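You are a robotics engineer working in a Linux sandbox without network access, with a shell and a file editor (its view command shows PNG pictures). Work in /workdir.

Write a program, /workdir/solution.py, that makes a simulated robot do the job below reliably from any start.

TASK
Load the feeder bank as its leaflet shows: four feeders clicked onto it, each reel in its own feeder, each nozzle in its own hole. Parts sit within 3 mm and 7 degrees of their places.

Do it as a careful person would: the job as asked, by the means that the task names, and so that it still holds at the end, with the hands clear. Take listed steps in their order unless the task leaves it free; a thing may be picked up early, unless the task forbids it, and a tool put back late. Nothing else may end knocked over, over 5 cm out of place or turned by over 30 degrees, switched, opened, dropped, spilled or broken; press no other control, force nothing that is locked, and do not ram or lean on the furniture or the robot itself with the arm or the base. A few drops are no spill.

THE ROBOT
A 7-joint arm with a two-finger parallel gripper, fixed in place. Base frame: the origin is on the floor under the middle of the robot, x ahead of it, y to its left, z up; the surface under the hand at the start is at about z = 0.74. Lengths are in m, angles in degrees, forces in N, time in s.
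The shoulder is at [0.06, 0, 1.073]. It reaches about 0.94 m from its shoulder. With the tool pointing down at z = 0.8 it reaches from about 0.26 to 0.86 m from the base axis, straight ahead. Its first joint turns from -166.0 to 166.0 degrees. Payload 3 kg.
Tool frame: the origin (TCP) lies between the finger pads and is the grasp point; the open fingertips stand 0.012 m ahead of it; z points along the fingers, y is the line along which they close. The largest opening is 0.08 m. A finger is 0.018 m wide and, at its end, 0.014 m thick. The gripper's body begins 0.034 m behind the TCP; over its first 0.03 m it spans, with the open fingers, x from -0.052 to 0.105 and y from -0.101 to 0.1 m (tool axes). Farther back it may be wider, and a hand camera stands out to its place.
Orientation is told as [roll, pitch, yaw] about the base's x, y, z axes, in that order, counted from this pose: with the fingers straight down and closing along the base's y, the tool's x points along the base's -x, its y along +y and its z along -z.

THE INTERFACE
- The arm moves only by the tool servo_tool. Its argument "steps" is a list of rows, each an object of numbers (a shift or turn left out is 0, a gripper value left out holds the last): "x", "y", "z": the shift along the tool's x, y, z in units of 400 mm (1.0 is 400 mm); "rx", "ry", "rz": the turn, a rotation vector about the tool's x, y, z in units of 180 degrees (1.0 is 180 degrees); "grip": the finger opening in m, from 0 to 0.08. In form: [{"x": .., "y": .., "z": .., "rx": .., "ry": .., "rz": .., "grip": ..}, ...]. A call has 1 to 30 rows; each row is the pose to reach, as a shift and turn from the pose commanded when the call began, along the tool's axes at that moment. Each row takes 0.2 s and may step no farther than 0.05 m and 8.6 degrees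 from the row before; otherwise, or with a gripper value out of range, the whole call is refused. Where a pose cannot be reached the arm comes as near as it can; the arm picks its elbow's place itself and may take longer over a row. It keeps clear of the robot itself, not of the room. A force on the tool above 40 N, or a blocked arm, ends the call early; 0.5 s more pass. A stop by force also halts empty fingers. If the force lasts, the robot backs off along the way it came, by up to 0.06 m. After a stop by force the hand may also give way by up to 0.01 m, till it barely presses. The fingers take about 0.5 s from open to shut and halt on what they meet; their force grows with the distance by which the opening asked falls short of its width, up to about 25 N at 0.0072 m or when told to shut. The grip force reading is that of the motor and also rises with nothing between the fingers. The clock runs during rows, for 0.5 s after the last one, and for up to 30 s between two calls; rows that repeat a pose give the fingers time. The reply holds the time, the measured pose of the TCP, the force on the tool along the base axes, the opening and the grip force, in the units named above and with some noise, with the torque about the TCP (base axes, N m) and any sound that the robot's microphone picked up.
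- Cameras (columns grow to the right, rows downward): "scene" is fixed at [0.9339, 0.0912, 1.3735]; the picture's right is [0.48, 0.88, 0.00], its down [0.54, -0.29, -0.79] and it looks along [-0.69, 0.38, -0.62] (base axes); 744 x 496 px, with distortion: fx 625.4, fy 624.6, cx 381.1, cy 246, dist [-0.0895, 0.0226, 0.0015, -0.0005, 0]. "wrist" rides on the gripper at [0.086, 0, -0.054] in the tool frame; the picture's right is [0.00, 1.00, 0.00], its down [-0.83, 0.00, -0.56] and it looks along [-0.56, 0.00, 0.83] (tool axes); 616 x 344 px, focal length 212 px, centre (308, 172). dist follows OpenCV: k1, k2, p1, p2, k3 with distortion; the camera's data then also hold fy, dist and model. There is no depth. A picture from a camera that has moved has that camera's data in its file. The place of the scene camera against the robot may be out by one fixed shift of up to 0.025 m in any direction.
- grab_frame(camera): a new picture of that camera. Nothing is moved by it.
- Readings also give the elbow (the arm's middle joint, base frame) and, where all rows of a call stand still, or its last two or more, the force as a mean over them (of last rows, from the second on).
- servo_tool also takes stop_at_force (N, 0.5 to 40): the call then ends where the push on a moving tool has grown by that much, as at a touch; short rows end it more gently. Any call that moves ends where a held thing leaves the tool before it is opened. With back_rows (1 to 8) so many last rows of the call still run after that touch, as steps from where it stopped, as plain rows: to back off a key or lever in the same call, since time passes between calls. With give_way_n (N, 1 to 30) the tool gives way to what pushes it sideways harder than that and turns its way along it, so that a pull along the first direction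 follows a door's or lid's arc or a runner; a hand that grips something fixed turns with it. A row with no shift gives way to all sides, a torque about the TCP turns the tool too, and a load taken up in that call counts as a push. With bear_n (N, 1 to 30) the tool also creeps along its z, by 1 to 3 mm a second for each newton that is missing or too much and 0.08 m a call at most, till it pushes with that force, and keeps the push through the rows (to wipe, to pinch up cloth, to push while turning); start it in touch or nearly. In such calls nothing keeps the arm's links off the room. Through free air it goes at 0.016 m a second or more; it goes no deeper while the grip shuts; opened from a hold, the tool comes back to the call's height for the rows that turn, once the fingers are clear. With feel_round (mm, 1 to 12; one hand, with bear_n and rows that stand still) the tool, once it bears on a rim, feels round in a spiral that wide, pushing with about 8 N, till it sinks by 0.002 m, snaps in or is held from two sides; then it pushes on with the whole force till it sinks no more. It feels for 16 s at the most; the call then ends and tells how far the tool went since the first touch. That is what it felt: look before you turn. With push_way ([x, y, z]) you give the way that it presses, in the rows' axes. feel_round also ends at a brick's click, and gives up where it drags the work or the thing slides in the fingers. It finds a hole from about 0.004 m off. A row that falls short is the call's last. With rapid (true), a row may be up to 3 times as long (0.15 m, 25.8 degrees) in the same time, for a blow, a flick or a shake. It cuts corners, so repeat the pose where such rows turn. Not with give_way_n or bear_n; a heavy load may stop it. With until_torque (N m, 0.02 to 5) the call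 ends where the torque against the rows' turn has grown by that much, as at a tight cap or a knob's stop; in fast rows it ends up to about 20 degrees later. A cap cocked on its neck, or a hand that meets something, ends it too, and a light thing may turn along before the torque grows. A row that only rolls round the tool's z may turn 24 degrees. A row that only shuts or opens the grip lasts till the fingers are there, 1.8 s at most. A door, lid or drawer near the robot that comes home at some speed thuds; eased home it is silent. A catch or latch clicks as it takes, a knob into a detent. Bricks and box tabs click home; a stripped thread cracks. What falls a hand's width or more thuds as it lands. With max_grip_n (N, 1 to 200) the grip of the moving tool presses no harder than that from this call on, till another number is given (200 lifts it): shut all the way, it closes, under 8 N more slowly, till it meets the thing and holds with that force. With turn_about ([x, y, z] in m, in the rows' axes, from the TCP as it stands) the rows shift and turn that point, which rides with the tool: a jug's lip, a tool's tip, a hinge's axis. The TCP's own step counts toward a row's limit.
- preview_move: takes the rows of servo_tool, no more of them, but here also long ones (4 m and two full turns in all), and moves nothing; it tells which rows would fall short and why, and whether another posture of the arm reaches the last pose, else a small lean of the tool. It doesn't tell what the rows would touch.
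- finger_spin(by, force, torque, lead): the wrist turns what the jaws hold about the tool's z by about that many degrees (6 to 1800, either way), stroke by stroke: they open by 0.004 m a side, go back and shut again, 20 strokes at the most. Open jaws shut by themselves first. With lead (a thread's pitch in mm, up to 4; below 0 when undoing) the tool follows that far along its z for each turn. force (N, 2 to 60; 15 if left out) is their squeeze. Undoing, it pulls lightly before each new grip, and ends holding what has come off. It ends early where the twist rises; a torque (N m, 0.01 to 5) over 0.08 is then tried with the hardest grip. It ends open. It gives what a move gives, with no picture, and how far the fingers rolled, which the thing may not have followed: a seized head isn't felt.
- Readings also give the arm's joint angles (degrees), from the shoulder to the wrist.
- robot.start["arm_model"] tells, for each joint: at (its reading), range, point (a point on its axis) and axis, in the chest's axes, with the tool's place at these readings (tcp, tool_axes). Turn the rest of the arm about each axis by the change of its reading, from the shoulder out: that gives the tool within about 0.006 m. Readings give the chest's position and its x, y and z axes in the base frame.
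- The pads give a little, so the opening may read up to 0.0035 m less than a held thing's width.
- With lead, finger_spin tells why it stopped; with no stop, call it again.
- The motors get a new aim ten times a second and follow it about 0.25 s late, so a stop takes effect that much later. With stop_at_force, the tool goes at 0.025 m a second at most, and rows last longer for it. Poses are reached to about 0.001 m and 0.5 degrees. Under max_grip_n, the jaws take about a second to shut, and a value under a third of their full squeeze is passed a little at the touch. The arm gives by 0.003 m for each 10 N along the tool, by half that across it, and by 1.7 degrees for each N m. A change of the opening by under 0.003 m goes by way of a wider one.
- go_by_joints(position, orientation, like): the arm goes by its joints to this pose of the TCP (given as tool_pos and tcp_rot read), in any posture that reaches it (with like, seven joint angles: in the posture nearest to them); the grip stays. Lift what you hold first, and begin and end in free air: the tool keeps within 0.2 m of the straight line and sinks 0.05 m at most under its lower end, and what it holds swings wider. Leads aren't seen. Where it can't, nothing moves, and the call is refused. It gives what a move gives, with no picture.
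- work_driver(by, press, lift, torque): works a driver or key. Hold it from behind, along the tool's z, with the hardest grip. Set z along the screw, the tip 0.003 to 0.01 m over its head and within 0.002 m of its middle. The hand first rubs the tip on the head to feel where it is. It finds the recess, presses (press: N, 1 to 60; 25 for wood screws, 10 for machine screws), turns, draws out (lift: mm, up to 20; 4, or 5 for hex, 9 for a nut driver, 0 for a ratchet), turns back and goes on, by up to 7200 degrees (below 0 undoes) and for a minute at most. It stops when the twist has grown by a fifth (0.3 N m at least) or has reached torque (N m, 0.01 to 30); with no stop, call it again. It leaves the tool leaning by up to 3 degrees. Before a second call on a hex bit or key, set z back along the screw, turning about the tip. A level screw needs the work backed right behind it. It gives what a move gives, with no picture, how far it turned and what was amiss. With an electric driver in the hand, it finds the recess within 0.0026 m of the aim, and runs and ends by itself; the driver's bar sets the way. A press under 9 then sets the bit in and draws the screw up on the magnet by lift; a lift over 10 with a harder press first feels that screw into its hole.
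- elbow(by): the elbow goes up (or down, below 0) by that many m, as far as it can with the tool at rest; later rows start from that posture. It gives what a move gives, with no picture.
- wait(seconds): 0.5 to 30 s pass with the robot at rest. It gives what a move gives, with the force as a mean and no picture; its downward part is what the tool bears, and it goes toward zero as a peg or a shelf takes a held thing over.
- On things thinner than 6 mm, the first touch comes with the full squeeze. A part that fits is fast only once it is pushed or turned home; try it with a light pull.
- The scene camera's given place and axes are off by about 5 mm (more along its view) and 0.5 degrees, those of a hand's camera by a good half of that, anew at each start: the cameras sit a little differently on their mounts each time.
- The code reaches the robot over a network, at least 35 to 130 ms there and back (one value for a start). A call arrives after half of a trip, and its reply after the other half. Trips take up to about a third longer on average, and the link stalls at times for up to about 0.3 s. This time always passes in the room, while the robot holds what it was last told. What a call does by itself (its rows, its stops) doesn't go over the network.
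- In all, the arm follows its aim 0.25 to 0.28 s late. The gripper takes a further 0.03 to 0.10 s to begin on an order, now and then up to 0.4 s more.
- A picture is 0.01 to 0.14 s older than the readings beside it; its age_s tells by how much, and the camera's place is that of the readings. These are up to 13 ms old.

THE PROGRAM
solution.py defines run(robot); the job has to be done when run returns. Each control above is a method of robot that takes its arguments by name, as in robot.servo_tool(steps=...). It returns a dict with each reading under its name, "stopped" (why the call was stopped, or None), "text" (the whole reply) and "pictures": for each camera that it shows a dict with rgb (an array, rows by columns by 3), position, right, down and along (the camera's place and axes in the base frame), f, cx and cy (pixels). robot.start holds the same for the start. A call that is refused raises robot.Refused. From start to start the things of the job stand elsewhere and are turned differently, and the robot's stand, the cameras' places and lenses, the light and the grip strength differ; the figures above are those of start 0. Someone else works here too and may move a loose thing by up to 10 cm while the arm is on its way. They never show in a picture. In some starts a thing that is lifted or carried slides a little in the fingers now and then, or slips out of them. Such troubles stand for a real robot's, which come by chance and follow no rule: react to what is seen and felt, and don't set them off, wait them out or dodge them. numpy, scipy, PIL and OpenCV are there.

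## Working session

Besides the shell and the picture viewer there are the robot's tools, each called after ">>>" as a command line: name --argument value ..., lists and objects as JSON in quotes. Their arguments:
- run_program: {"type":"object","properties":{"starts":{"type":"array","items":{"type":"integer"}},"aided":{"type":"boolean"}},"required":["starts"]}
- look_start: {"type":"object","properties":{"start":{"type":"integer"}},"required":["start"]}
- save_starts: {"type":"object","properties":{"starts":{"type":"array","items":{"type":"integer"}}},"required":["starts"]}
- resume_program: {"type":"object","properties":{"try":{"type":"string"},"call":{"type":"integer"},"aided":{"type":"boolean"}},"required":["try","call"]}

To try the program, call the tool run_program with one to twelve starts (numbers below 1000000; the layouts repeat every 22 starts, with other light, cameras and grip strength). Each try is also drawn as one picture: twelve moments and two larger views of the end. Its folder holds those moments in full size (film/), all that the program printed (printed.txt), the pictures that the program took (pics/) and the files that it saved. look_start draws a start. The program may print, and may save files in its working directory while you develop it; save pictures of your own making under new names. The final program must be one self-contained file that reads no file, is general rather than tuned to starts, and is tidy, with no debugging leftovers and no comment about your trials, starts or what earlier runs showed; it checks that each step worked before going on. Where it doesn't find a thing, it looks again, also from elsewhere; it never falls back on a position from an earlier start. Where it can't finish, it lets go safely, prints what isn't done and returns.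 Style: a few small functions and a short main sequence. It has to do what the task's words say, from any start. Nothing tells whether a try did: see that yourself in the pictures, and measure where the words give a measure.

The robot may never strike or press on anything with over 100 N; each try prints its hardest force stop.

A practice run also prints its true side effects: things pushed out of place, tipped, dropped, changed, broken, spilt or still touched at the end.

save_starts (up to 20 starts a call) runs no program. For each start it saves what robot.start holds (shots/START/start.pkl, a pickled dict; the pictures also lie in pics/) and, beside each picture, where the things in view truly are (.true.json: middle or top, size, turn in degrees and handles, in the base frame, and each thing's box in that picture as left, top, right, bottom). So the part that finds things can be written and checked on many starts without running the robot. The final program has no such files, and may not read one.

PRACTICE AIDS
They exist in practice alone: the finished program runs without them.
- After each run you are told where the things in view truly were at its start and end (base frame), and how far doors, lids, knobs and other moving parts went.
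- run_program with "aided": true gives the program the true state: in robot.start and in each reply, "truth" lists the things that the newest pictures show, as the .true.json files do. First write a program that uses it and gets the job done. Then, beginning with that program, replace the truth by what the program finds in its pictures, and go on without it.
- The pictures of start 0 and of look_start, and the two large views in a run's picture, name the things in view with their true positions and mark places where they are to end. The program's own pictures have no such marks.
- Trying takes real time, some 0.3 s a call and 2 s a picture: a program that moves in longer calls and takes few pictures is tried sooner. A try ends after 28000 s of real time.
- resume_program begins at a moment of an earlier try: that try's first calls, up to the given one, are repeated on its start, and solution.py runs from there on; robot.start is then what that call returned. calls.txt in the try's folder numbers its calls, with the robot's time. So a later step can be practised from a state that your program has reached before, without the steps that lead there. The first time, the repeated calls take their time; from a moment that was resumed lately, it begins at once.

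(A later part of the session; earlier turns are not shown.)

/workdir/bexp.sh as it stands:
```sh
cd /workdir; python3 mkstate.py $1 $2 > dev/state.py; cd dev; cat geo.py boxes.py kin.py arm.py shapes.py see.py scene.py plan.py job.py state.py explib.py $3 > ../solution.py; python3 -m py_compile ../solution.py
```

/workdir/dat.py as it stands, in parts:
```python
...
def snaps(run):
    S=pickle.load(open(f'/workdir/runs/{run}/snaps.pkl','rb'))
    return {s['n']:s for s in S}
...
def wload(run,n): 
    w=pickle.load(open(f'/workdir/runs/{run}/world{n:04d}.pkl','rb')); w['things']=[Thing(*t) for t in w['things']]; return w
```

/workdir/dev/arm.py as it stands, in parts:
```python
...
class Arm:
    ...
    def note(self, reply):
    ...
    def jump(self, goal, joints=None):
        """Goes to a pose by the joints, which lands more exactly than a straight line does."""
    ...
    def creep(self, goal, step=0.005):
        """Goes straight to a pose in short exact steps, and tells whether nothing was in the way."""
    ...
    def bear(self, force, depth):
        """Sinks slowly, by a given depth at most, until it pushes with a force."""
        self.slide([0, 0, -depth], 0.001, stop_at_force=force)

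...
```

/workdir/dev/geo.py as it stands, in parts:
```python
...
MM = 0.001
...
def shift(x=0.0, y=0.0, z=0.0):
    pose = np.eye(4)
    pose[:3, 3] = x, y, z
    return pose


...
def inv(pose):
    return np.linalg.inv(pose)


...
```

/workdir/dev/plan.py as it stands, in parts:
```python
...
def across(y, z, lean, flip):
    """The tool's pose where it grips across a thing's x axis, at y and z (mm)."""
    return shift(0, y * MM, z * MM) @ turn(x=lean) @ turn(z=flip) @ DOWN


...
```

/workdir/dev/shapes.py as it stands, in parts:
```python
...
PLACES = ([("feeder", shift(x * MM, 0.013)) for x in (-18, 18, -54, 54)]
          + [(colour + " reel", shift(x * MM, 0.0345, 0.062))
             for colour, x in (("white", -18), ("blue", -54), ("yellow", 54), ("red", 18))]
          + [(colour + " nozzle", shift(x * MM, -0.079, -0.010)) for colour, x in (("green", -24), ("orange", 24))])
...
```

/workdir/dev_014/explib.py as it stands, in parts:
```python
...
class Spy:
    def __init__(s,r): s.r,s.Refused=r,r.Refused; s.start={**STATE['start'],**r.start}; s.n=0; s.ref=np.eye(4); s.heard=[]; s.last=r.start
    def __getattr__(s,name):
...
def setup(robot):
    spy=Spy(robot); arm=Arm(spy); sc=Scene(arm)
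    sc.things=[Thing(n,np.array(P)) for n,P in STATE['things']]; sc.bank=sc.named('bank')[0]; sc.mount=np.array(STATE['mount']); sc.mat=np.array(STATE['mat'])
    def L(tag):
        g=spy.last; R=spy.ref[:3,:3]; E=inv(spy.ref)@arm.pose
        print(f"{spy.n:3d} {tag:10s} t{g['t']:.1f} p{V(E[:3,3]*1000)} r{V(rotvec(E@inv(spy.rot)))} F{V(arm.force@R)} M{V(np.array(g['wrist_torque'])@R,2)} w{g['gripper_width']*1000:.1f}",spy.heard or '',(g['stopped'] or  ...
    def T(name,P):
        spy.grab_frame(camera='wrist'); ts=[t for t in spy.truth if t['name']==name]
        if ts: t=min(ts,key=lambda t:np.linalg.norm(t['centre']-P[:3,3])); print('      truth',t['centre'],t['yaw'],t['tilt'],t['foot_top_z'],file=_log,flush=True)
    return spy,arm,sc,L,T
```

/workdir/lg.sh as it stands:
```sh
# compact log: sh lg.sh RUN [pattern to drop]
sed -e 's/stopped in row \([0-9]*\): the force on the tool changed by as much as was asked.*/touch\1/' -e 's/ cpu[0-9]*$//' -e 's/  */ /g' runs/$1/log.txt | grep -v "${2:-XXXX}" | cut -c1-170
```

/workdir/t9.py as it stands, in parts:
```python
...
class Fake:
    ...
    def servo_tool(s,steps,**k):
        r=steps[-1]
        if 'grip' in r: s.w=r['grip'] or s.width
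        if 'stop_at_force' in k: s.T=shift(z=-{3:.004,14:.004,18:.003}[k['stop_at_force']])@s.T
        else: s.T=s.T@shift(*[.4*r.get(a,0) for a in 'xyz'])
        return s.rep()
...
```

```bash
cd /workdir; sh lg.sh 019_start50 'fit bank\|reel\|nozzle'; echo; for s in 47 51; do sh lg.sh 019_start$s 'fit '; echo; done
```

```text
 35 58.3 mount [85.1 -1.2 -50.0] [-26.76 -26.64 87.21] bank [366.4 468.6 762.1] yaw8.4 up[0.00 0.00 1.00] 0.97
 35 58.3 SURVEY 9 views; missing [] cpu64 leal:0.56 banb:0.97 fees:0.50 rees:0.52 feef:0.51 feef:0.49 feef:0.45 feef:0.44 whir:0.58 blur:0.68 yelr:0.74 redr:0.71 gren:0.8
 35 58.3 MOUNT feeder cost 0.9 w18 g[0 -5 41] lean 0/0 to [347 479 762]
 39 93.3 fit feeder 0.62/272 [-0.2 -0.8 0.1] [0.0 -0.0 0.5] TRUE[-0.5 1.1 -0.3] yaw2.0 tilt0
 54 110.8 fit feeder hand 0.63/104 [0.0 -0.4 -0.2] [-0.6 0.1 -0.0] TRUE[-0.7 1.0 -0.2] yaw8.0 tilt0
 61 117.4 . go_by [347.9 473.6 809.5] F [-0.1 -3.7 3.3] w 0.0179 [] 
 62 120.5 . servo [347.4 473.3 802.9] F [-0.1 -1.2 0.4] w 0.0178 ['heard: snap'] touch12
 69 126.7 fit feeder 0.75/273 [-0.2 -0.4 0.1] [-0.0 0.0 -0.1] TRUE[0.6 0.6 -0.2] yaw8.0 tilt0
 69 126.7 MOUNT feeder cost 0.6 w18 g[0 -5 41] lean 0/0 to [382 484 762]
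 72 131.4 fit feeder 0.70/273 [-0.2 -0.3 0.1] [0.0 0.0 0.1] TRUE[-0.1 0.6 -0.2] yaw2.0 tilt0
 88 150.2 fit feeder hand 0.63/105 [0.1 -0.2 -0.1] [0.1 -0.0 0.1] TRUE[-0.0 0.2 -0.1] yaw9.0 tilt0
 96 159.5 . servo [383.0 479.0 803.2] F [-2.5 -3.2 -1.0] w 0.018 ['heard: snap'] touch9
 98 161.8 . servo [383.0 479.0 803.3] F [0.0 0.2 -0.4] w 0.0219 ['heard: pop'] 
 103 165.7 fit feeder 0.75/271 [-0.3 -0.4 0.1] [0.0 0.0 0.0] TRUE[-0.1 0.3 -0.2] yaw8.0 tilt0
 103 165.7 SECURE clicks 1 done [0, 1]
 109 174.1 . servo [388.7 445.1 820.4] F [0.1 0.2 1.9] w 0.0 [] touch13
 118 185.2 . servo [351.5 439.6 820.4] F [-1.0 -0.3 1.7] w 0.0 ['heard: snap'] touch13
 121 188.0 MOUNT feeder cost 1.3 w18 g[0 -5 41] lean 0/0 to [311 474 762]
 124 191.4 fit feeder 0.64/272 [-0.8 -0.4 0.1] [0.0 0.0 0.4] TRUE[0.2 0.5 -0.3] yaw2.0 tilt0
 139 206.9 fit feeder hand 0.68/104 [0.0 -0.5 -0.3] [-0.5 0.0 0.0] TRUE[-0.4 1.3 -0.8] yaw8.0 tilt0
 146 213.8 . go_by [312.1 468.9 809.8] F [-1.1 -3.2 3.8] w 0.0176 [] 
 147 215.9 . servo [312.2 469.0 809.8] F [-1.0 -4.9 2.1] w 0.0177 [] touch7
 147 215.9 TROUBLE mount the feeder does not go in ['mount', 'insert']
 147 215.9 LET GO feeder
 154 223.7 fit feeder hand 0.60/102 [0.1 0.1 0.0] [0.1 0.0 0.0] TRUE[0.7 0.4 -0.6] yaw2.0 tilt0
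 165 237.1 . servo [178.8 536.1 794.4] F [-0.5 -1.5 -2.3] w 0.0176 [] touch14
 166 238.2 . servo [178.8 536.0 794.1] F [-0.2 -0.1 -3.4] w 0.0176 [] touch2
 167 239.0 . servo [178.8 536.1 794.0] F [1.1 -4.2 3.4] w 0.0177 [] 
 229 378.5 SURVEY 18 views; missing ['feeder'] cpu417 banb:0.91 leal:0.54 fees:0.58 rees:0.60 feef:0.55 feef:0.51 feef:0.46 whir:0.56 blur:0.75 yelr:0.74 redr:0.71 gren:0
 229 378.5 MOUNT feeder cost 0.7 w18 g[0 -5 45] lean 0/0 to [311 474 762]
 234 415.3 fit feeder 0.63/272 [-0.1 0.1 0.1] [0.0 0.0 -0.1] TRUE[0.4 -0.2 -0.5] yaw1.0 tilt0
 248 430.1 fit feeder hand 0.68/118 [0.1 -0.3 -0.3] [0.1 -0.0 0.1] TRUE[0.2 0.7 -0.5] yaw9.0 tilt0
 256 439.1 . servo [311.5 468.3 807.7] F [0.1 0.8 -2.5] w 0.0178 ['heard: snap'] touch8
 258 441.4 . servo [311.6 468.3 807.8] F [0.0 0.9 0.3] w 0.0217 ['heard: pop'] 
 263 445.1 fit feeder 0.75/273 [-0.1 -0.7 0.1] [0.0 0.0 0.2] TRUE[0.1 0.1 -0.1] yaw9.0 tilt0
 263 445.1 SECURE clicks 2 done [0, 1, 2]
 269 453.5 . servo [317.1 434.6 820.3] F [0.5 -1.2 2.4] w 0.0 ['heard: pop'] touch12
 278 464.7 . servo [352.6 439.3 820.1] F [0.0 -0.3 1.4] w 0.0 [] touch14
 287 475.4 . servo [387.9 444.4 820.3] F [-0.8 -1.6 2.7] w 0.0 [] touch12
 290 478.3 TROUBLE fill no feeder can be taken to its place ['fill']
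 290 478.3 LET GO None
 313 506.3 SURVEY 6 views; missing [] cpu444 banb:0.90 leal:0.54 fees:0.54 rees:0.61 feef:0.54 feef:0.53 feef:0.50 feef:0.49 whir:0.57 blur:0.70 yelr:0.75 redr:0.71 gren:
 313 506.3 MOUNT feeder cost 1.0 w18 g[0 -5 45] lean 0/0 to [418 489 762]
 319 540.8 fit feeder 0.68/273 [-0.7 -0.0 0.1] [0.0 0.0 0.7] TRUE[-0.1 -0.3 -0.4] yaw2.0 tilt0
 333 556.6 fit feeder hand 0.70/120 [0.1 -0.2 0.1] [0.4 0.0 0.0] TRUE[-0.3 -0.1 -0.5] yaw9.0 tilt1
 341 565.6 . servo [418.1 484.5 807.7] F [0.0 0.2 -2.0] w 0.0179 ['heard: snap'] touch9
 343 567.5 . servo [418.3 484.5 806.8] F [0.2 0.4 0.1] w 0.0217 ['heard: pop'] 
 348 571.2 fit feeder 0.74/272 [-0.5 -0.4 0.1] [0.0 0.0 0.0] TRUE[-0.3 0.1 -0.2] yaw9.0 tilt0
 348 571.2 SECURE clicks 3 done [0, 1, 2, 3]
 354 579.7 . servo [422.8 450.5 820.3] F [-0.3 -0.9 1.6] w 0.0 [] touch14
 363 590.5 . servo [387.7 444.1 820.2] F [-1.0 -1.7 2.4] w 0.0 ['heard: snap'] touch13
 396 625.8 . servo [344.0 499.8 865.9] F [0.1 -0.7 1.1] w 0.0109 ['heard: snap'] touch15
 403 631.5 SECURE clicks 5 done [0, 1, 2, 3, 4]
 435 667.0 . servo [307.8 494.5 865.3] F [-0.2 -0.4 0.7] w 0.0112 ['heard: snap'] touch14
 442 672.6 SECURE clicks 6 done [0, 1, 2, 3, 4, 5]
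 471 703.8 . servo [414.9 509.7 865.9] F [-0.4 -1.1 0.9] w 0.0106 [] touch13
 473 706.1 . servo [415.6 509.5 865.8] F [-0.5 -0.9 0.0] w 0.0253 ['heard: pop'] 
 478 709.8 SECURE clicks 5 done [0, 1, 2, 3, 4, 5, 6]
 511 745.9 . servo [379.0 506.1 865.4] F [0.6 -0.2 0.3] w 0.0111 [] touch14
 518 751.9 SECURE clicks 5 done [0, 1, 2, 3, 4, 5, 6, 7]
 552 791.2 . servo [354.9 383.5 788.8] F [-0.2 -0.4 -0.2] w 0.0081 [] touch6
 559 797.2 SECURE clicks 5 done [0, 1, 2, 3, 4, 5, 6, 7, 8]
 587 827.2 . servo [402.3 390.0 790.2] F [-0.1 -0.7 0.4] w 0.008 [] touch4
 594 833.0 SECURE clicks 5 done [0, 1, 2, 3, 4, 5, 6, 7, 8, 9]
 617 861.6 SURVEY 6 views; missing [] cpu475 banb:0.89 leal:0.55 fees:0.60 rees:0.63 feef:0.54 feef:0.53 feef:0.50 feef:0.47 whir:0.50 blur:0.58 yelr:0.72 redr:0.51 gren:
 617 861.6 SECURE clicks 5 done [0, 1, 2, 3, 4, 5, 6, 7, 8, 9]
 617 861.6 END

 36 50.2 mount [88.2 0.5 -52.6] [-26.98 -26.96 87.13] bank [627.0 27.5 761.9] yaw-44.0 up[0.00 0.00 1.00] 0.95
 36 50.2 SURVEY 9 views; missing [] cpu64 leal:0.59 banb:0.94 fees:0.59 rees:0.59 feef:0.55 feef:0.50 feef:0.49 feef:0.48 whir:0.77 blur:0.72 yelr:0.75 redr:0.81 gren:0.8
 36 50.2 MOUNT feeder cost 0.9 w18 g[0 -5 41] lean 0/0 to [623 49 762]
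 64 109.2 . servo [619.6 45.7 803.1] F [-0.4 -0.3 0.5] w 0.0177 ['heard: snap'] touch12
 65 109.9 . servo [619.6 45.7 803.1] F [-2.0 0.1 4.5] w 0.0177 [] 
 71 115.2 MOUNT feeder cost 2.4 w18 g[0 -45 41] lean 0/0 to [649 24 762]
 96 143.8 . go_by [618.5 -7.6 809.6] F [-4.2 -2.2 5.5] w 0.0178 [] 
 97 146.1 . servo [618.0 -7.7 804.0] F [-0.7 -0.8 1.1] w 0.0178 [] stopped in row 10: it sank and bears again, or is held from two sides; the commanded pose is now the me
 98 148.2 . servo [617.9 -7.7 803.4] F [-1.1 -0.1 1.7] w 0.0178 ['heard: snap'] touch8
 100 150.6 . servo [617.6 -7.8 803.4] F [0.7 -0.8 -0.7] w 0.0218 ['heard: pop, pop'] 
 105 153.9 SECURE clicks 0 done [0, 1]
 111 161.7 . servo [621.0 -4.3 820.4] F [-1.3 -0.1 4.0] w 0.0 ['heard: snap'] touch13
 120 171.9 . servo [595.5 21.2 820.5] F [0.0 -0.4 1.6] w 0.0 ['heard: snap'] touch14
 123 174.4 MOUNT feeder cost 1.4 w18 g[0 -5 41] lean 0/0 to [597 74 762]
 151 204.5 . servo [593.4 71.0 803.0] F [-0.8 -0.3 0.9] w 0.0179 ['heard: snap'] touch12
 153 206.4 . servo [593.5 70.8 801.7] F [0.4 0.3 -0.5] w 0.0217 ['heard: pop'] 
 158 209.7 SECURE clicks 2 done [0, 1, 2]
 164 217.9 . servo [569.2 45.6 820.5] F [-0.1 0.4 -1.0] w 0.0 [] touch13
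 173 228.1 . servo [594.9 20.5 820.8] F [0.6 -0.8 0.4] w 0.0 ['heard: snap'] touch13
 176 230.7 MOUNT feeder cost 2.9 w18 g[0 -45 41] lean 0/0 to [675 -1 762]
 204 262.6 . servo [643.1 -33.0 803.3] F [0.5 -0.1 -0.2] w 0.0176 [] touch12
 205 263.4 . servo [643.2 -33.0 803.4] F [-0.8 0.1 2.8] w 0.0176 ['heard: snap'] 
 206 264.8 . servo [643.0 -33.0 803.4] F [0.3 0.6 0.2] w 0.0216 ['heard: pop, pop'] 
 211 268.0 SECURE clicks 2 done [0, 1, 2, 3]
 217 276.2 . servo [647.2 -29.6 820.3] F [-0.3 0.0 0.4] w 0.0001 ['heard: snap'] touch14
 226 286.2 . servo [621.6 -4.0 820.4] F [-1.1 -0.7 2.0] w 0.0001 ['heard: snap'] touch13
 229 288.8 MOUNT white reel cost 0.1 w11 g[0 0 41] lean 0/0 to [638 65 824]
 258 316.9 . servo [637.9 65.1 865.5] F [-0.1 0.3 -0.7] w 0.0108 [] touch14
 265 322.1 MOUNT blue reel cost 0.3 w11 g[0 0 41] lean 0/0 to [612 90 824]
 296 353.6 . servo [612.1 89.8 865.2] F [-0.6 -0.3 0.7] w 0.0109 [] touch16
 303 358.6 MOUNT yellow reel cost 0.1 w11 g[0 0 41] lean 0/0 to [690 15 824]
 331 386.5 . servo [690.1 14.7 865.4] F [0.2 0.7 -0.4] w 0.0111 [] touch15
 338 391.7 MOUNT red reel cost 0.1 w11 g[0 0 41] lean 0/0 to [664 40 824]
 369 423.2 . servo [663.7 39.4 865.4] F [-0.4 -0.5 -0.2] w 0.0108 [] touch15
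 376 428.4 MOUNT green nozzle cost 0.8 w8 g[0 0 34] lean 1/0 to [555 -13 752]
 404 457.9 . servo [554.6 -12.3 786.3] F [0.2 0.2 0.0] w 0.0078 [] touch6
 411 463.0 MOUNT orange nozzle cost 3.0 w8 g[0 0 34] lean 1/0 to [589 -46 752]
 446 497.3 . servo [589.1 -46.3 787.6] F [-0.9 0.0 0.4] w 0.0079 [] touch5
 476 529.1 SURVEY 6 views; missing [] cpu120 banb:0.85 leal:0.64 fees:0.67 rees:0.67 feef:0.55 feef:0.51 feef:0.51 feef:0.50 whir:0.54 blur:0.71 yelr:0.75 redr:0.67 gren:
 476 529.1 END

 36 52.7 mount [84.2 -0.9 -51.4] [-27.12 -27.09 87.04] bank [384.5 493.5 761.9] yaw-37.9 up[0.00 0.00 1.00] 0.92
 36 52.7 SURVEY 9 views; missing [] cpu86 leal:0.80 banb:0.92 fees:0.61 rees:0.67 feef:0.57 feef:0.53 feef:0.49 feef:0.69 whir:0.68 blur:0.51 yelr:0.63 redr:0.60 gren:0.8
 36 52.7 ASIDE feeder cost 4.4 w45 g[-11 -36 22] lean 5/85 to [634 23 816]
 77 129.8 . servo [608.7 24.0 852.8] F [-0.6 0.0 -0.6] w 0.0457 [] touch14
 84 134.9 MOUNT feeder cost 1.1 w18 g[0 -5 41] lean 75/15 to [378 515 762]
 92 146.8 . go_by [490.6 -45.3 944.0] F [0.0 -0.1 0.6] w 0.0319 [] posture off 18
 126 180.4 . go_by [375.1 510.6 809.7] F [-3.4 -3.3 4.3] w 0.0179 [] 
 127 182.4 . servo [374.8 510.4 803.0] F [-0.1 0.3 -1.0] w 0.0179 ['heard: snap'] stopped in row 8: it sank and bears again, or is held from two sides; the commanded pose
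 128 184.7 . servo [374.8 510.4 803.0] F [-0.6 0.6 0.4] w 0.0179 [] touch9
 129 185.4 . servo [374.8 510.4 803.0] F [-1.4 -3.2 3.1] w 0.0179 [] 
 135 190.4 MOUNT feeder cost 0.4 w18 g[0 -5 41] lean 0/0 to [407 493 762]
 163 218.9 . servo [403.8 489.0 802.7] F [0.1 0.2 0.7] w 0.018 ['heard: snap'] touch10
 165 221.1 . servo [403.7 489.0 802.7] F [0.3 0.0 0.4] w 0.0217 ['heard: pop'] 
 170 224.4 SECURE clicks 1 done [0, 1]
 176 232.5 . servo [382.0 460.9 820.3] F [0.1 -0.5 -0.2] w 0.0002 [] touch13
 185 242.7 . servo [353.5 482.9 820.5] F [-1.6 -1.1 3.6] w 0.0002 ['heard: snap'] touch13
 188 245.3 MOUNT feeder cost 1.3 w18 g[0 -5 41] lean 0/0 to [350 537 762]
 215 273.8 . servo [346.9 533.5 802.9] F [-0.6 -0.1 -1.3] w 0.0178 ['heard: snap'] touch12
 222 279.3 MOUNT feeder cost 0.7 w18 g[0 -5 41] lean 0/0 to [435 471 762]
 248 304.4 . servo [432.1 466.8 802.7] F [0.6 1.5 -2.3] w 0.0175 ['heard: snap'] touch9
 250 306.4 . servo [431.5 467.1 800.6] F [0.2 0.1 0.2] w 0.0217 ['heard: pop'] 
 255 309.7 SECURE clicks 3 done [0, 1, 2, 3]
 261 317.8 . servo [410.2 439.1 820.3] F [-1.9 -2.4 3.2] w 0.0 [] touch13
 270 327.9 . servo [382.0 460.9 820.3] F [-2.2 -1.9 4.9] w 0.0 ['heard: snap'] touch13
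 273 330.6 MOUNT white reel cost 0.1 w11 g[0 0 41] lean 0/0 to [391 532 824]
 302 358.7 . servo [391.1 531.8 865.1] F [-0.6 0.7 -0.1] w 0.0109 [] touch15
 309 363.9 MOUNT blue reel cost 0.3 w11 g[0 0 41] lean 0/0 to [363 554 824]
 339 395.4 . servo [363.4 554.1 865.2] F [0.3 -0.1 -0.5] w 0.0107 [] touch15
 346 400.6 MOUNT yellow reel cost 0.1 w11 g[0 0 41] lean 0/0 to [448 488 824]
 374 431.2 . servo [448.1 488.1 865.2] F [-0.4 0.3 0.6] w 0.011 [] touch14
 381 436.4 MOUNT red reel cost 0.1 w11 g[0 0 41] lean 0/0 to [420 510 824]
 410 465.9 . servo [419.6 509.1 865.4] F [0.1 0.4 0.4] w 0.0108 [] touch14
 417 471.2 MOUNT green nozzle cost 1.0 w8 g[0 0 34] lean 1/0 to [317 446 752]
 446 501.2 . servo [317.1 446.1 786.1] F [-1.7 -1.3 -1.1] w 0.0076 [] touch6
 453 506.5 MOUNT orange nozzle cost 0.8 w8 g[0 0 34] lean 0/0 to [355 416 752]
 484 539.8 . servo [355.0 416.2 786.2] F [0.4 -0.2 0.7] w 0.008 [] touch6
 513 569.7 SURVEY 6 views; missing [] cpu145 banb:0.70 leal:0.70 fees:0.74 rees:0.67 feef:0.54 feef:0.51 feef:0.50 feef:0.46 whir:0.58 blur:0.72 yelr:0.73 redr:0.61 gren:
 513 569.7 END
```

```bash
cd /workdir; cat mkstate.py; cat dev/exp7.py; sed -n '128,135p;168,175p' runs/019_start45/calls.txt | cut -c1-400; ls runs/019_start45/film | head -30; sed -n '150,156p' runs/019_start47/calls.txt | cut -c1-300
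```

```text
from dat import *
def state(run,n):
    s=snaps(run)[n]; w=wload(run,int(sorted(glob.glob(f'/workdir/runs/{run}/world*'))[0][-8:-4]))
    st={k:w['start'][k] for k in ('arm_model','chest position','chest axes')}
    conv=lambda o: {k:conv(v) for k,v in o.items()} if isinstance(o,dict) else np.asarray(o).tolist()
    return f"\nSTATE={dict(start=conv(st),things=[(n,P.tolist()) for n,P in s['things']],mount=s['mount'].tolist(),mat=s['mat'].tolist(),hand=s['hand'].tolist())!r}\n"
if __name__=='__main__': print(state(sys.argv[1],int(sys.argv[2])))
def run(robot):
    spy,arm,sc,L,T=setup(robot); pics=[]; spy.rot=np.eye(4)
    def R(tag):
        spy.grab_frame(camera='scene'if 0 else 'wrist'); pics.append((spy.n,spy.pic,arm.pose,arm.opening))
        B=shift(.626,.028,.762)@turn(z=-44); out=[]
        for t in spy.truth:
            if t['name']=='mini reel':
                p=apply(inv(B),t['centre'])*1000; out.append((round(p[0],1),round(p[1],1),round(p[2]),t['tilt']))
        print(tag,' | '.join(f'{a:5.1f} {b:4.1f} {c} t{d}' for a,b,c,d in sorted(out)),spy.heard,file=_log,flush=True); spy.heard=[]
    try:
        arm.slide([0,0,.06]); t=sc.named('red reel')[0]; goal=sc.bank.pose@PLACES[7][1]; g=Grasp(across(0,41,0,90),.011,0)
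        arm.travel(goal@g.pose@shift(z=-.06),sc.bulk())
        for k in range(6): R(f'wait{k}'); arm.note(spy.wait(seconds=.5+.13*k))
        for dy,f in ((0,3),(3,3),(-3,3),(6,3),(-6,3),(1.5,3),(0,3)):
            arm.grip(.022); arm.creep(goal@g.pose,.02); arm.grip(0); arm.slide([0,0,.02]); 
            G=goal@shift(y=dy*MM); arm.jump(shift(z=.012)@G@g.pose); R(f'== {dy} held'); spy.ref=goal@shift(z=.041); spy.rot=inv(spy.ref)@goal@g.pose
            arm.slide([0,0,-.02],.0015,stop_at_force=f); L('set'); arm.ease(1); arm.grip(.022); R('open'); arm.creep(goal@g.pose@shift(z=-.05),.02); R('away'); arm.note(spy.wait(seconds=2)); R('later')
    finally: pickle.dump(pics,open('pics.pkl','wb'))
128 196.2 s go_by_joints
129 197.0 s go_by_joints
130 197.8 s go_by_joints
131 198.6 s go_by_joints
132 199.8 s servo_tool
133 201.0 s servo_tool
134 203.7 s servo_tool
135 204.9 s servo_tool
168 272.7 s go_by_joints
169 273.5 s go_by_joints
170 274.5 s go_by_joints
171 275.3 s go_by_joints
172 277.0 s servo_tool
173 278.2 s servo_tool
174 281.0 s servo_tool
175 282.2 s servo_tool
00_0s.png
01_20s.png
02_44s.png
03_91s.png
04_108s.png
05_121s.png
06_146s.png
07_164s.png
08_197s.png
09_262s.png
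10_292s.png
11_356s.png
150 201.6 s go_by_joints
151 204.5 s servo_tool
152 205.2 s servo_tool
153 206.4 s servo_tool
154 207.2 s go_by_joints
155 208.0 s go_by_joints
156 208.8 s go_by_joints
```

View /workdir/runs/019_start45/film.png

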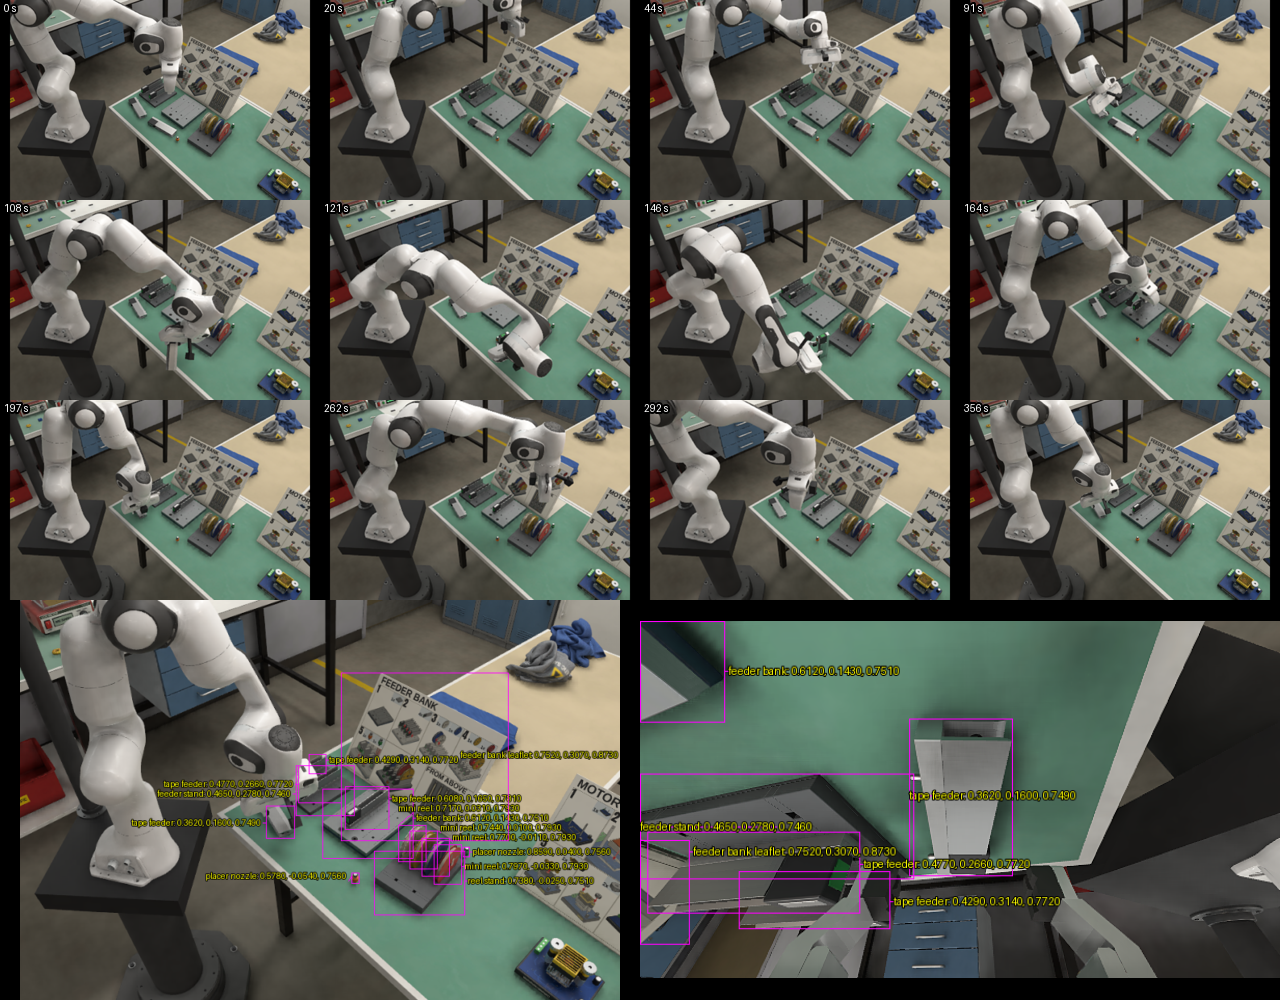

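```bash
cd /workdir; cat > mkstate.py <<'E'
from dat import *
def state(run,n):
    s=snaps(run)[n]; w=wload(run,int(sorted(glob.glob(f'/workdir/runs/{run}/world*'))[0][-8:-4]))
    st={k:w['start'][k] for k in ('arm_model','chest position','chest axes','pictures')}
    conv=lambda o: {k:conv(v) for k,v in o.items()} if isinstance(o,dict) else np.asarray(o).tolist()
    return f"\nSTATE={dict(start=conv(st),things=[(n,P.tolist()) for n,P in s['things']],mount=s['mount'].tolist(),mat=s['mat'].tolist(),hand=s['hand'].tolist())!r}\n"
if __name__=='__main__': print(state(sys.argv[1],int(sys.argv[2])))
E
sed -i "s/s.start={\*\*STATE\['start'\],\*\*r.start}/s.start={**STATE['start'],**r.start,'pictures':STATE['start']['pictures']}/; s/sc.mat=np.array(STATE\['mat'\])/sc.mat=np.array(STATE['mat']); sc.calibrated=True; spy.rot=np.eye(4)/" dev/explib.py
cat > dev/exp8.py <<'E'
def run(robot):
    print('opening',robot.start['gripper_width'],robot.start['gripper_force'])
    if robot.start['gripper_width']>.03: return
    spy,arm,sc,L,T=setup(robot); home=arm.pose; B=sc.bank.pose
    me=B@PLACES[2][1]; nb=B@PLACES[0][1]; spy.ref=me; spy.rot=inv(me)@home; pops=[0]
    def G(*ws,**k):
        arm.note(spy.servo_tool(steps=[{'grip':w*MM} for w in ws],**k)); pops[0]+=str(spy.heard).count('pop')-str(spy.heard).count('snap'); L(f'g{ws}'); print('       gf',spy.last['gripper_force'],file=_log)
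    def press(P,y,f):
        H=P@across(0,0,0,90); H=P@shift(y=y*MM,z=.062)@inv(shift(*(inv(me)@home)[:3,3]))@inv(me)@home
        arm.jump(shift(z=.02)@H); arm.jump(H); arm.bear(f,.015); pops[0]+=str(spy.heard).count('pop')-str(spy.heard).count('snap'); L(f'press{y},{f}'); arm.jump(shift(z=.02)@H)
    def again():
        if pops[0]:
            arm.creep(shift(z=.04)@home,.008); G(0)
            for y,f in((-5,6),(-5,12),(15,12),(-25,12)):
                if pops[0]: press(nb,y,f)
            G(20.5); arm.jump(shift(z=.04)@home); arm.creep(home,.008); L('back')
        G(0,0)
    L('start')
    for seq in([(13,),(18.6,)],[(13,),(19.5,)],[(13,),(20.5,)],[(13,),(21.6,)],[(4,8,12,16,20)],[(19.5,)],[(20.5,)],[(21.6,)],[(21.6,21.6)],[(23,)]):
        print('==',seq,file=_log)
        for ws in seq: G(*ws)
        again()
E
grep -n "fit" runs/019_start47/log.txt | sed -n '10,14p' | cut -c1-60
```

```text
24: 126  178.0    fit feeder  0.68/273 [-0.3 -0.6 0.0] [0.0 
25: 142  194.8    fit feeder hand 0.67/111 [-0.0 -0.6 -0.6] 
26: 143  195.8    fit bank  0.81/81 [-0.6 -0.2 -0.1] [0.0 0.
29: 158  209.7    fit feeder  0.72/274 [-0.2 -0.3 0.0] [0.0 
34: 179  235.4    fit feeder  0.72/276 [-0.4 -0.6 0.0] [0.0 
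```

```bash
cd /workdir; sh bexp.sh 019_start47 143 exp8.py
```

```text
Traceback (most recent call last):
  File "/workdir/mkstate.py", line 7, in <module>
    if __name__=='__main__': print(state(sys.argv[1],int(sys.argv[2])))
                                   ~~~~~^^^^^^^^^^^^^^^^^^^^^^^^^^^^^^
  File "/workdir/mkstate.py", line 3, in state
    s=snaps(run)[n]; w=wload(run,int(sorted(glob.glob(f'/workdir/runs/{run}/world*'))[0][-8:-4]))
      ~~~~~~~~~~^^^
KeyError: 143
```

>>> resume_program --try "019_start47" --call 152 --aided true

```text
start 47: the program crashed; ended at 201 s after 0 calls; force stops 0; side effects: wj feeder1 is still touched; picture: runs/020_start47/film.png
truly, at the start (base frame, m): feeder bank middle [0.627, 0.027, 0.751], turned -44.0 degrees; mini reel middle [0.787, -0.083, 0.793], turned -45.0 degrees; mini reel middle [0.739, -0.035, 0.793], turned -45.0 degrees; mini reel middle [0.811, -0.107, 0.793], turned -45.0 degrees; mini reel middle [0.763, -0.059, 0.793], turned -45.0 degrees; placer nozzle middle [0.64, -0.166, 0.756], turned 99.0 degrees; placer nozzle middle [0.794, 0.023, 0.756], turned 112.0 degrees; tape feeder middle [0.406, 0.173, 0.772], turned -50.0 degrees; tape feeder middle [0.428, 0.147, 0.772], turned -50.0 degrees; tape feeder middle [0.45, 0.121, 0.772], turned -50.0 degrees; tape feeder middle [0.472, 0.095, 0.772], turned -50.0 degrees; feeder stand middle [0.439, 0.134, 0.746], turned -50.0 degrees
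truly, at the end (base frame, m): feeder bank middle [0.626, 0.028, 0.751], turned -44.0 degrees; mini reel middle [0.787, -0.083, 0.793], turned -45.0 degrees; mini reel middle [0.739, -0.035, 0.793], turned -45.0 degrees; mini reel middle [0.811, -0.107, 0.793], turned -45.0 degrees; mini reel middle [0.763, -0.059, 0.793], turned -45.0 degrees; placer nozzle middle [0.64, -0.166, 0.756], turned 99.0 degrees; placer nozzle middle [0.794, 0.023, 0.756], turned 112.0 degrees; tape feeder middle [0.406, 0.173, 0.772], turned -50.0 degrees; tape feeder middle [0.597, 0.075, 0.781], turned -44.0 degrees; tape feeder middle [0.623, 0.05, 0.781], turned -44.0 degrees; tape feeder middle [0.648, 0.024, 0.781], turned -44.0 degrees; feeder stand middle [0.439, 0.134, 0.746], turned -50.0 degrees; feeder bank leaflet middle [0.788, 0.201, 0.873], turned -45.0 degrees; reel stand middle [0.753, -0.093, 0.751], turned -45.0 degrees
opening 0.0179 37.9
Traceback (most recent call last):
  File "solution.py", line 1036, in run
    spy,arm,sc,L,T=setup(robot); home=arm.pose; B=sc.bank.pose
                   ~~~~~^^^^^^^
  File "solution.py", line 1024, in setup
    spy=Spy(robot); arm=Arm(spy); sc=Scene(arm)
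  File "solution.py", line 1015, in __init__
    def __init__(s,r): s.r,s.Refused=r,r.Refused; s.start={**STATE['start'],**r.start,'pictures':STATE['start']['pictures']}; s.n=0; s.ref=np.eye(4); s.heard=[]; s.last=r.start
                                                             ^^^^^
NameError: name 'STATE' is not defined
```

>>> resume_program --try "019_start45" --call 132 --aided true

```text
start 45: the program ran to its end; ended at 192 s after 0 calls; force stops 0; side effects: wj feeder1 is still touched; picture: runs/021_start45/film.png
truly, at the start (base frame, m): feeder bank middle [0.612, 0.143, 0.751], turned -42.0 degrees; mini reel middle [0.77, -0.011, 0.793], turned -39.0 degrees; mini reel middle [0.717, 0.031, 0.793], turned -39.0 degrees; mini reel middle [0.797, -0.033, 0.793], turned -39.0 degrees; mini reel middle [0.744, 0.01, 0.793], turned -39.0 degrees; placer nozzle middle [0.859, 0.04, 0.756], turned -168.0 degrees; placer nozzle middle [0.578, -0.054, 0.756], turned 102.0 degrees; tape feeder middle [0.429, 0.314, 0.772], turned -45.0 degrees; tape feeder middle [0.363, 0.16, 0.749], turned -143.0 degrees; tape feeder middle [0.477, 0.266, 0.772], turned -45.0 degrees; tape feeder middle [0.502, 0.03, 0.749], turned -117.0 degrees; reel stand middle [0.738, -0.025, 0.751], turned -39.0 degrees; feeder stand middle [0.465, 0.278, 0.746], turned -45.0 degrees; feeder bank leaflet middle [0.752, 0.307, 0.873], turned -45.0 degrees
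truly, at the end (base frame, m): feeder bank middle [0.612, 0.143, 0.751], turned -42.0 degrees; mini reel middle [0.77, -0.011, 0.793], turned -39.0 degrees; mini reel middle [0.717, 0.031, 0.793], turned -39.0 degrees; mini reel middle [0.797, -0.033, 0.793], turned -39.0 degrees; mini reel middle [0.744, 0.01, 0.793], turned -39.0 degrees; placer nozzle middle [0.859, 0.04, 0.756], turned -168.0 degrees; placer nozzle middle [0.578, -0.054, 0.756], turned 102.0 degrees; tape feeder middle [0.429, 0.314, 0.772], turned -45.0 degrees; tape feeder middle [0.362, 0.16, 0.749], turned 11.0 degrees; tape feeder middle [0.477, 0.266, 0.772], turned -45.0 degrees; tape feeder middle [0.608, 0.165, 0.781], turned -42.0 degrees; feeder stand middle [0.465, 0.278, 0.746], turned -45.0 degrees; reel stand middle [0.738, -0.025, 0.751], turned -39.0 degrees; feeder bank leaflet middle [0.752, 0.307, 0.873], turned -45.0 degrees
opening 0.0416 24.7
```

```bash
cd /workdir; cat runs/020*/log.txt
```

```text
(no output)
```

```bash
cd /workdir; sh bexp.sh 019_start47 142 exp8.py
```

```text
(no output)
```

>>> resume_program --try "019_start47" --call 152 --aided true

```text
start 47: the program ran to its end; ended at 410 s after 206 calls; force stops 0; side effects: wj feeder1 is still touched; picture: runs/022_start47/film.png
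truly, at the start (base frame, m): feeder bank middle [0.627, 0.027, 0.751], turned -44.0 degrees; mini reel middle [0.787, -0.083, 0.793], turned -45.0 degrees; mini reel middle [0.739, -0.035, 0.793], turned -45.0 degrees; mini reel middle [0.811, -0.107, 0.793], turned -45.0 degrees; mini reel middle [0.763, -0.059, 0.793], turned -45.0 degrees; placer nozzle middle [0.64, -0.166, 0.756], turned 99.0 degrees; placer nozzle middle [0.794, 0.023, 0.756], turned 112.0 degrees; tape feeder middle [0.406, 0.173, 0.772], turned -50.0 degrees; tape feeder middle [0.428, 0.147, 0.772], turned -50.0 degrees; tape feeder middle [0.45, 0.121, 0.772], turned -50.0 degrees; tape feeder middle [0.472, 0.095, 0.772], turned -50.0 degrees; feeder stand middle [0.439, 0.134, 0.746], turned -50.0 degrees
truly, at the end (base frame, m): feeder bank middle [0.626, 0.028, 0.751], turned -44.0 degrees; mini reel middle [0.787, -0.083, 0.793], turned -45.0 degrees; mini reel middle [0.739, -0.035, 0.793], turned -45.0 degrees; mini reel middle [0.811, -0.107, 0.793], turned -45.0 degrees; mini reel middle [0.763, -0.059, 0.793], turned -45.0 degrees; placer nozzle middle [0.64, -0.166, 0.756], turned 99.0 degrees; placer nozzle middle [0.794, 0.023, 0.756], turned 112.0 degrees; tape feeder middle [0.406, 0.173, 0.772], turned -50.0 degrees; tape feeder middle [0.596, 0.075, 0.781], turned -44.0 degrees; tape feeder middle [0.622, 0.05, 0.781], turned -44.0 degrees; tape feeder middle [0.648, 0.025, 0.781], turned -44.0 degrees; feeder stand middle [0.439, 0.134, 0.746], turned -50.0 degrees; feeder bank leaflet middle [0.788, 0.201, 0.873], turned -45.0 degrees; reel stand middle [0.753, -0.093, 0.751], turned -45.0 degrees
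opening 0.0179 37.9
```

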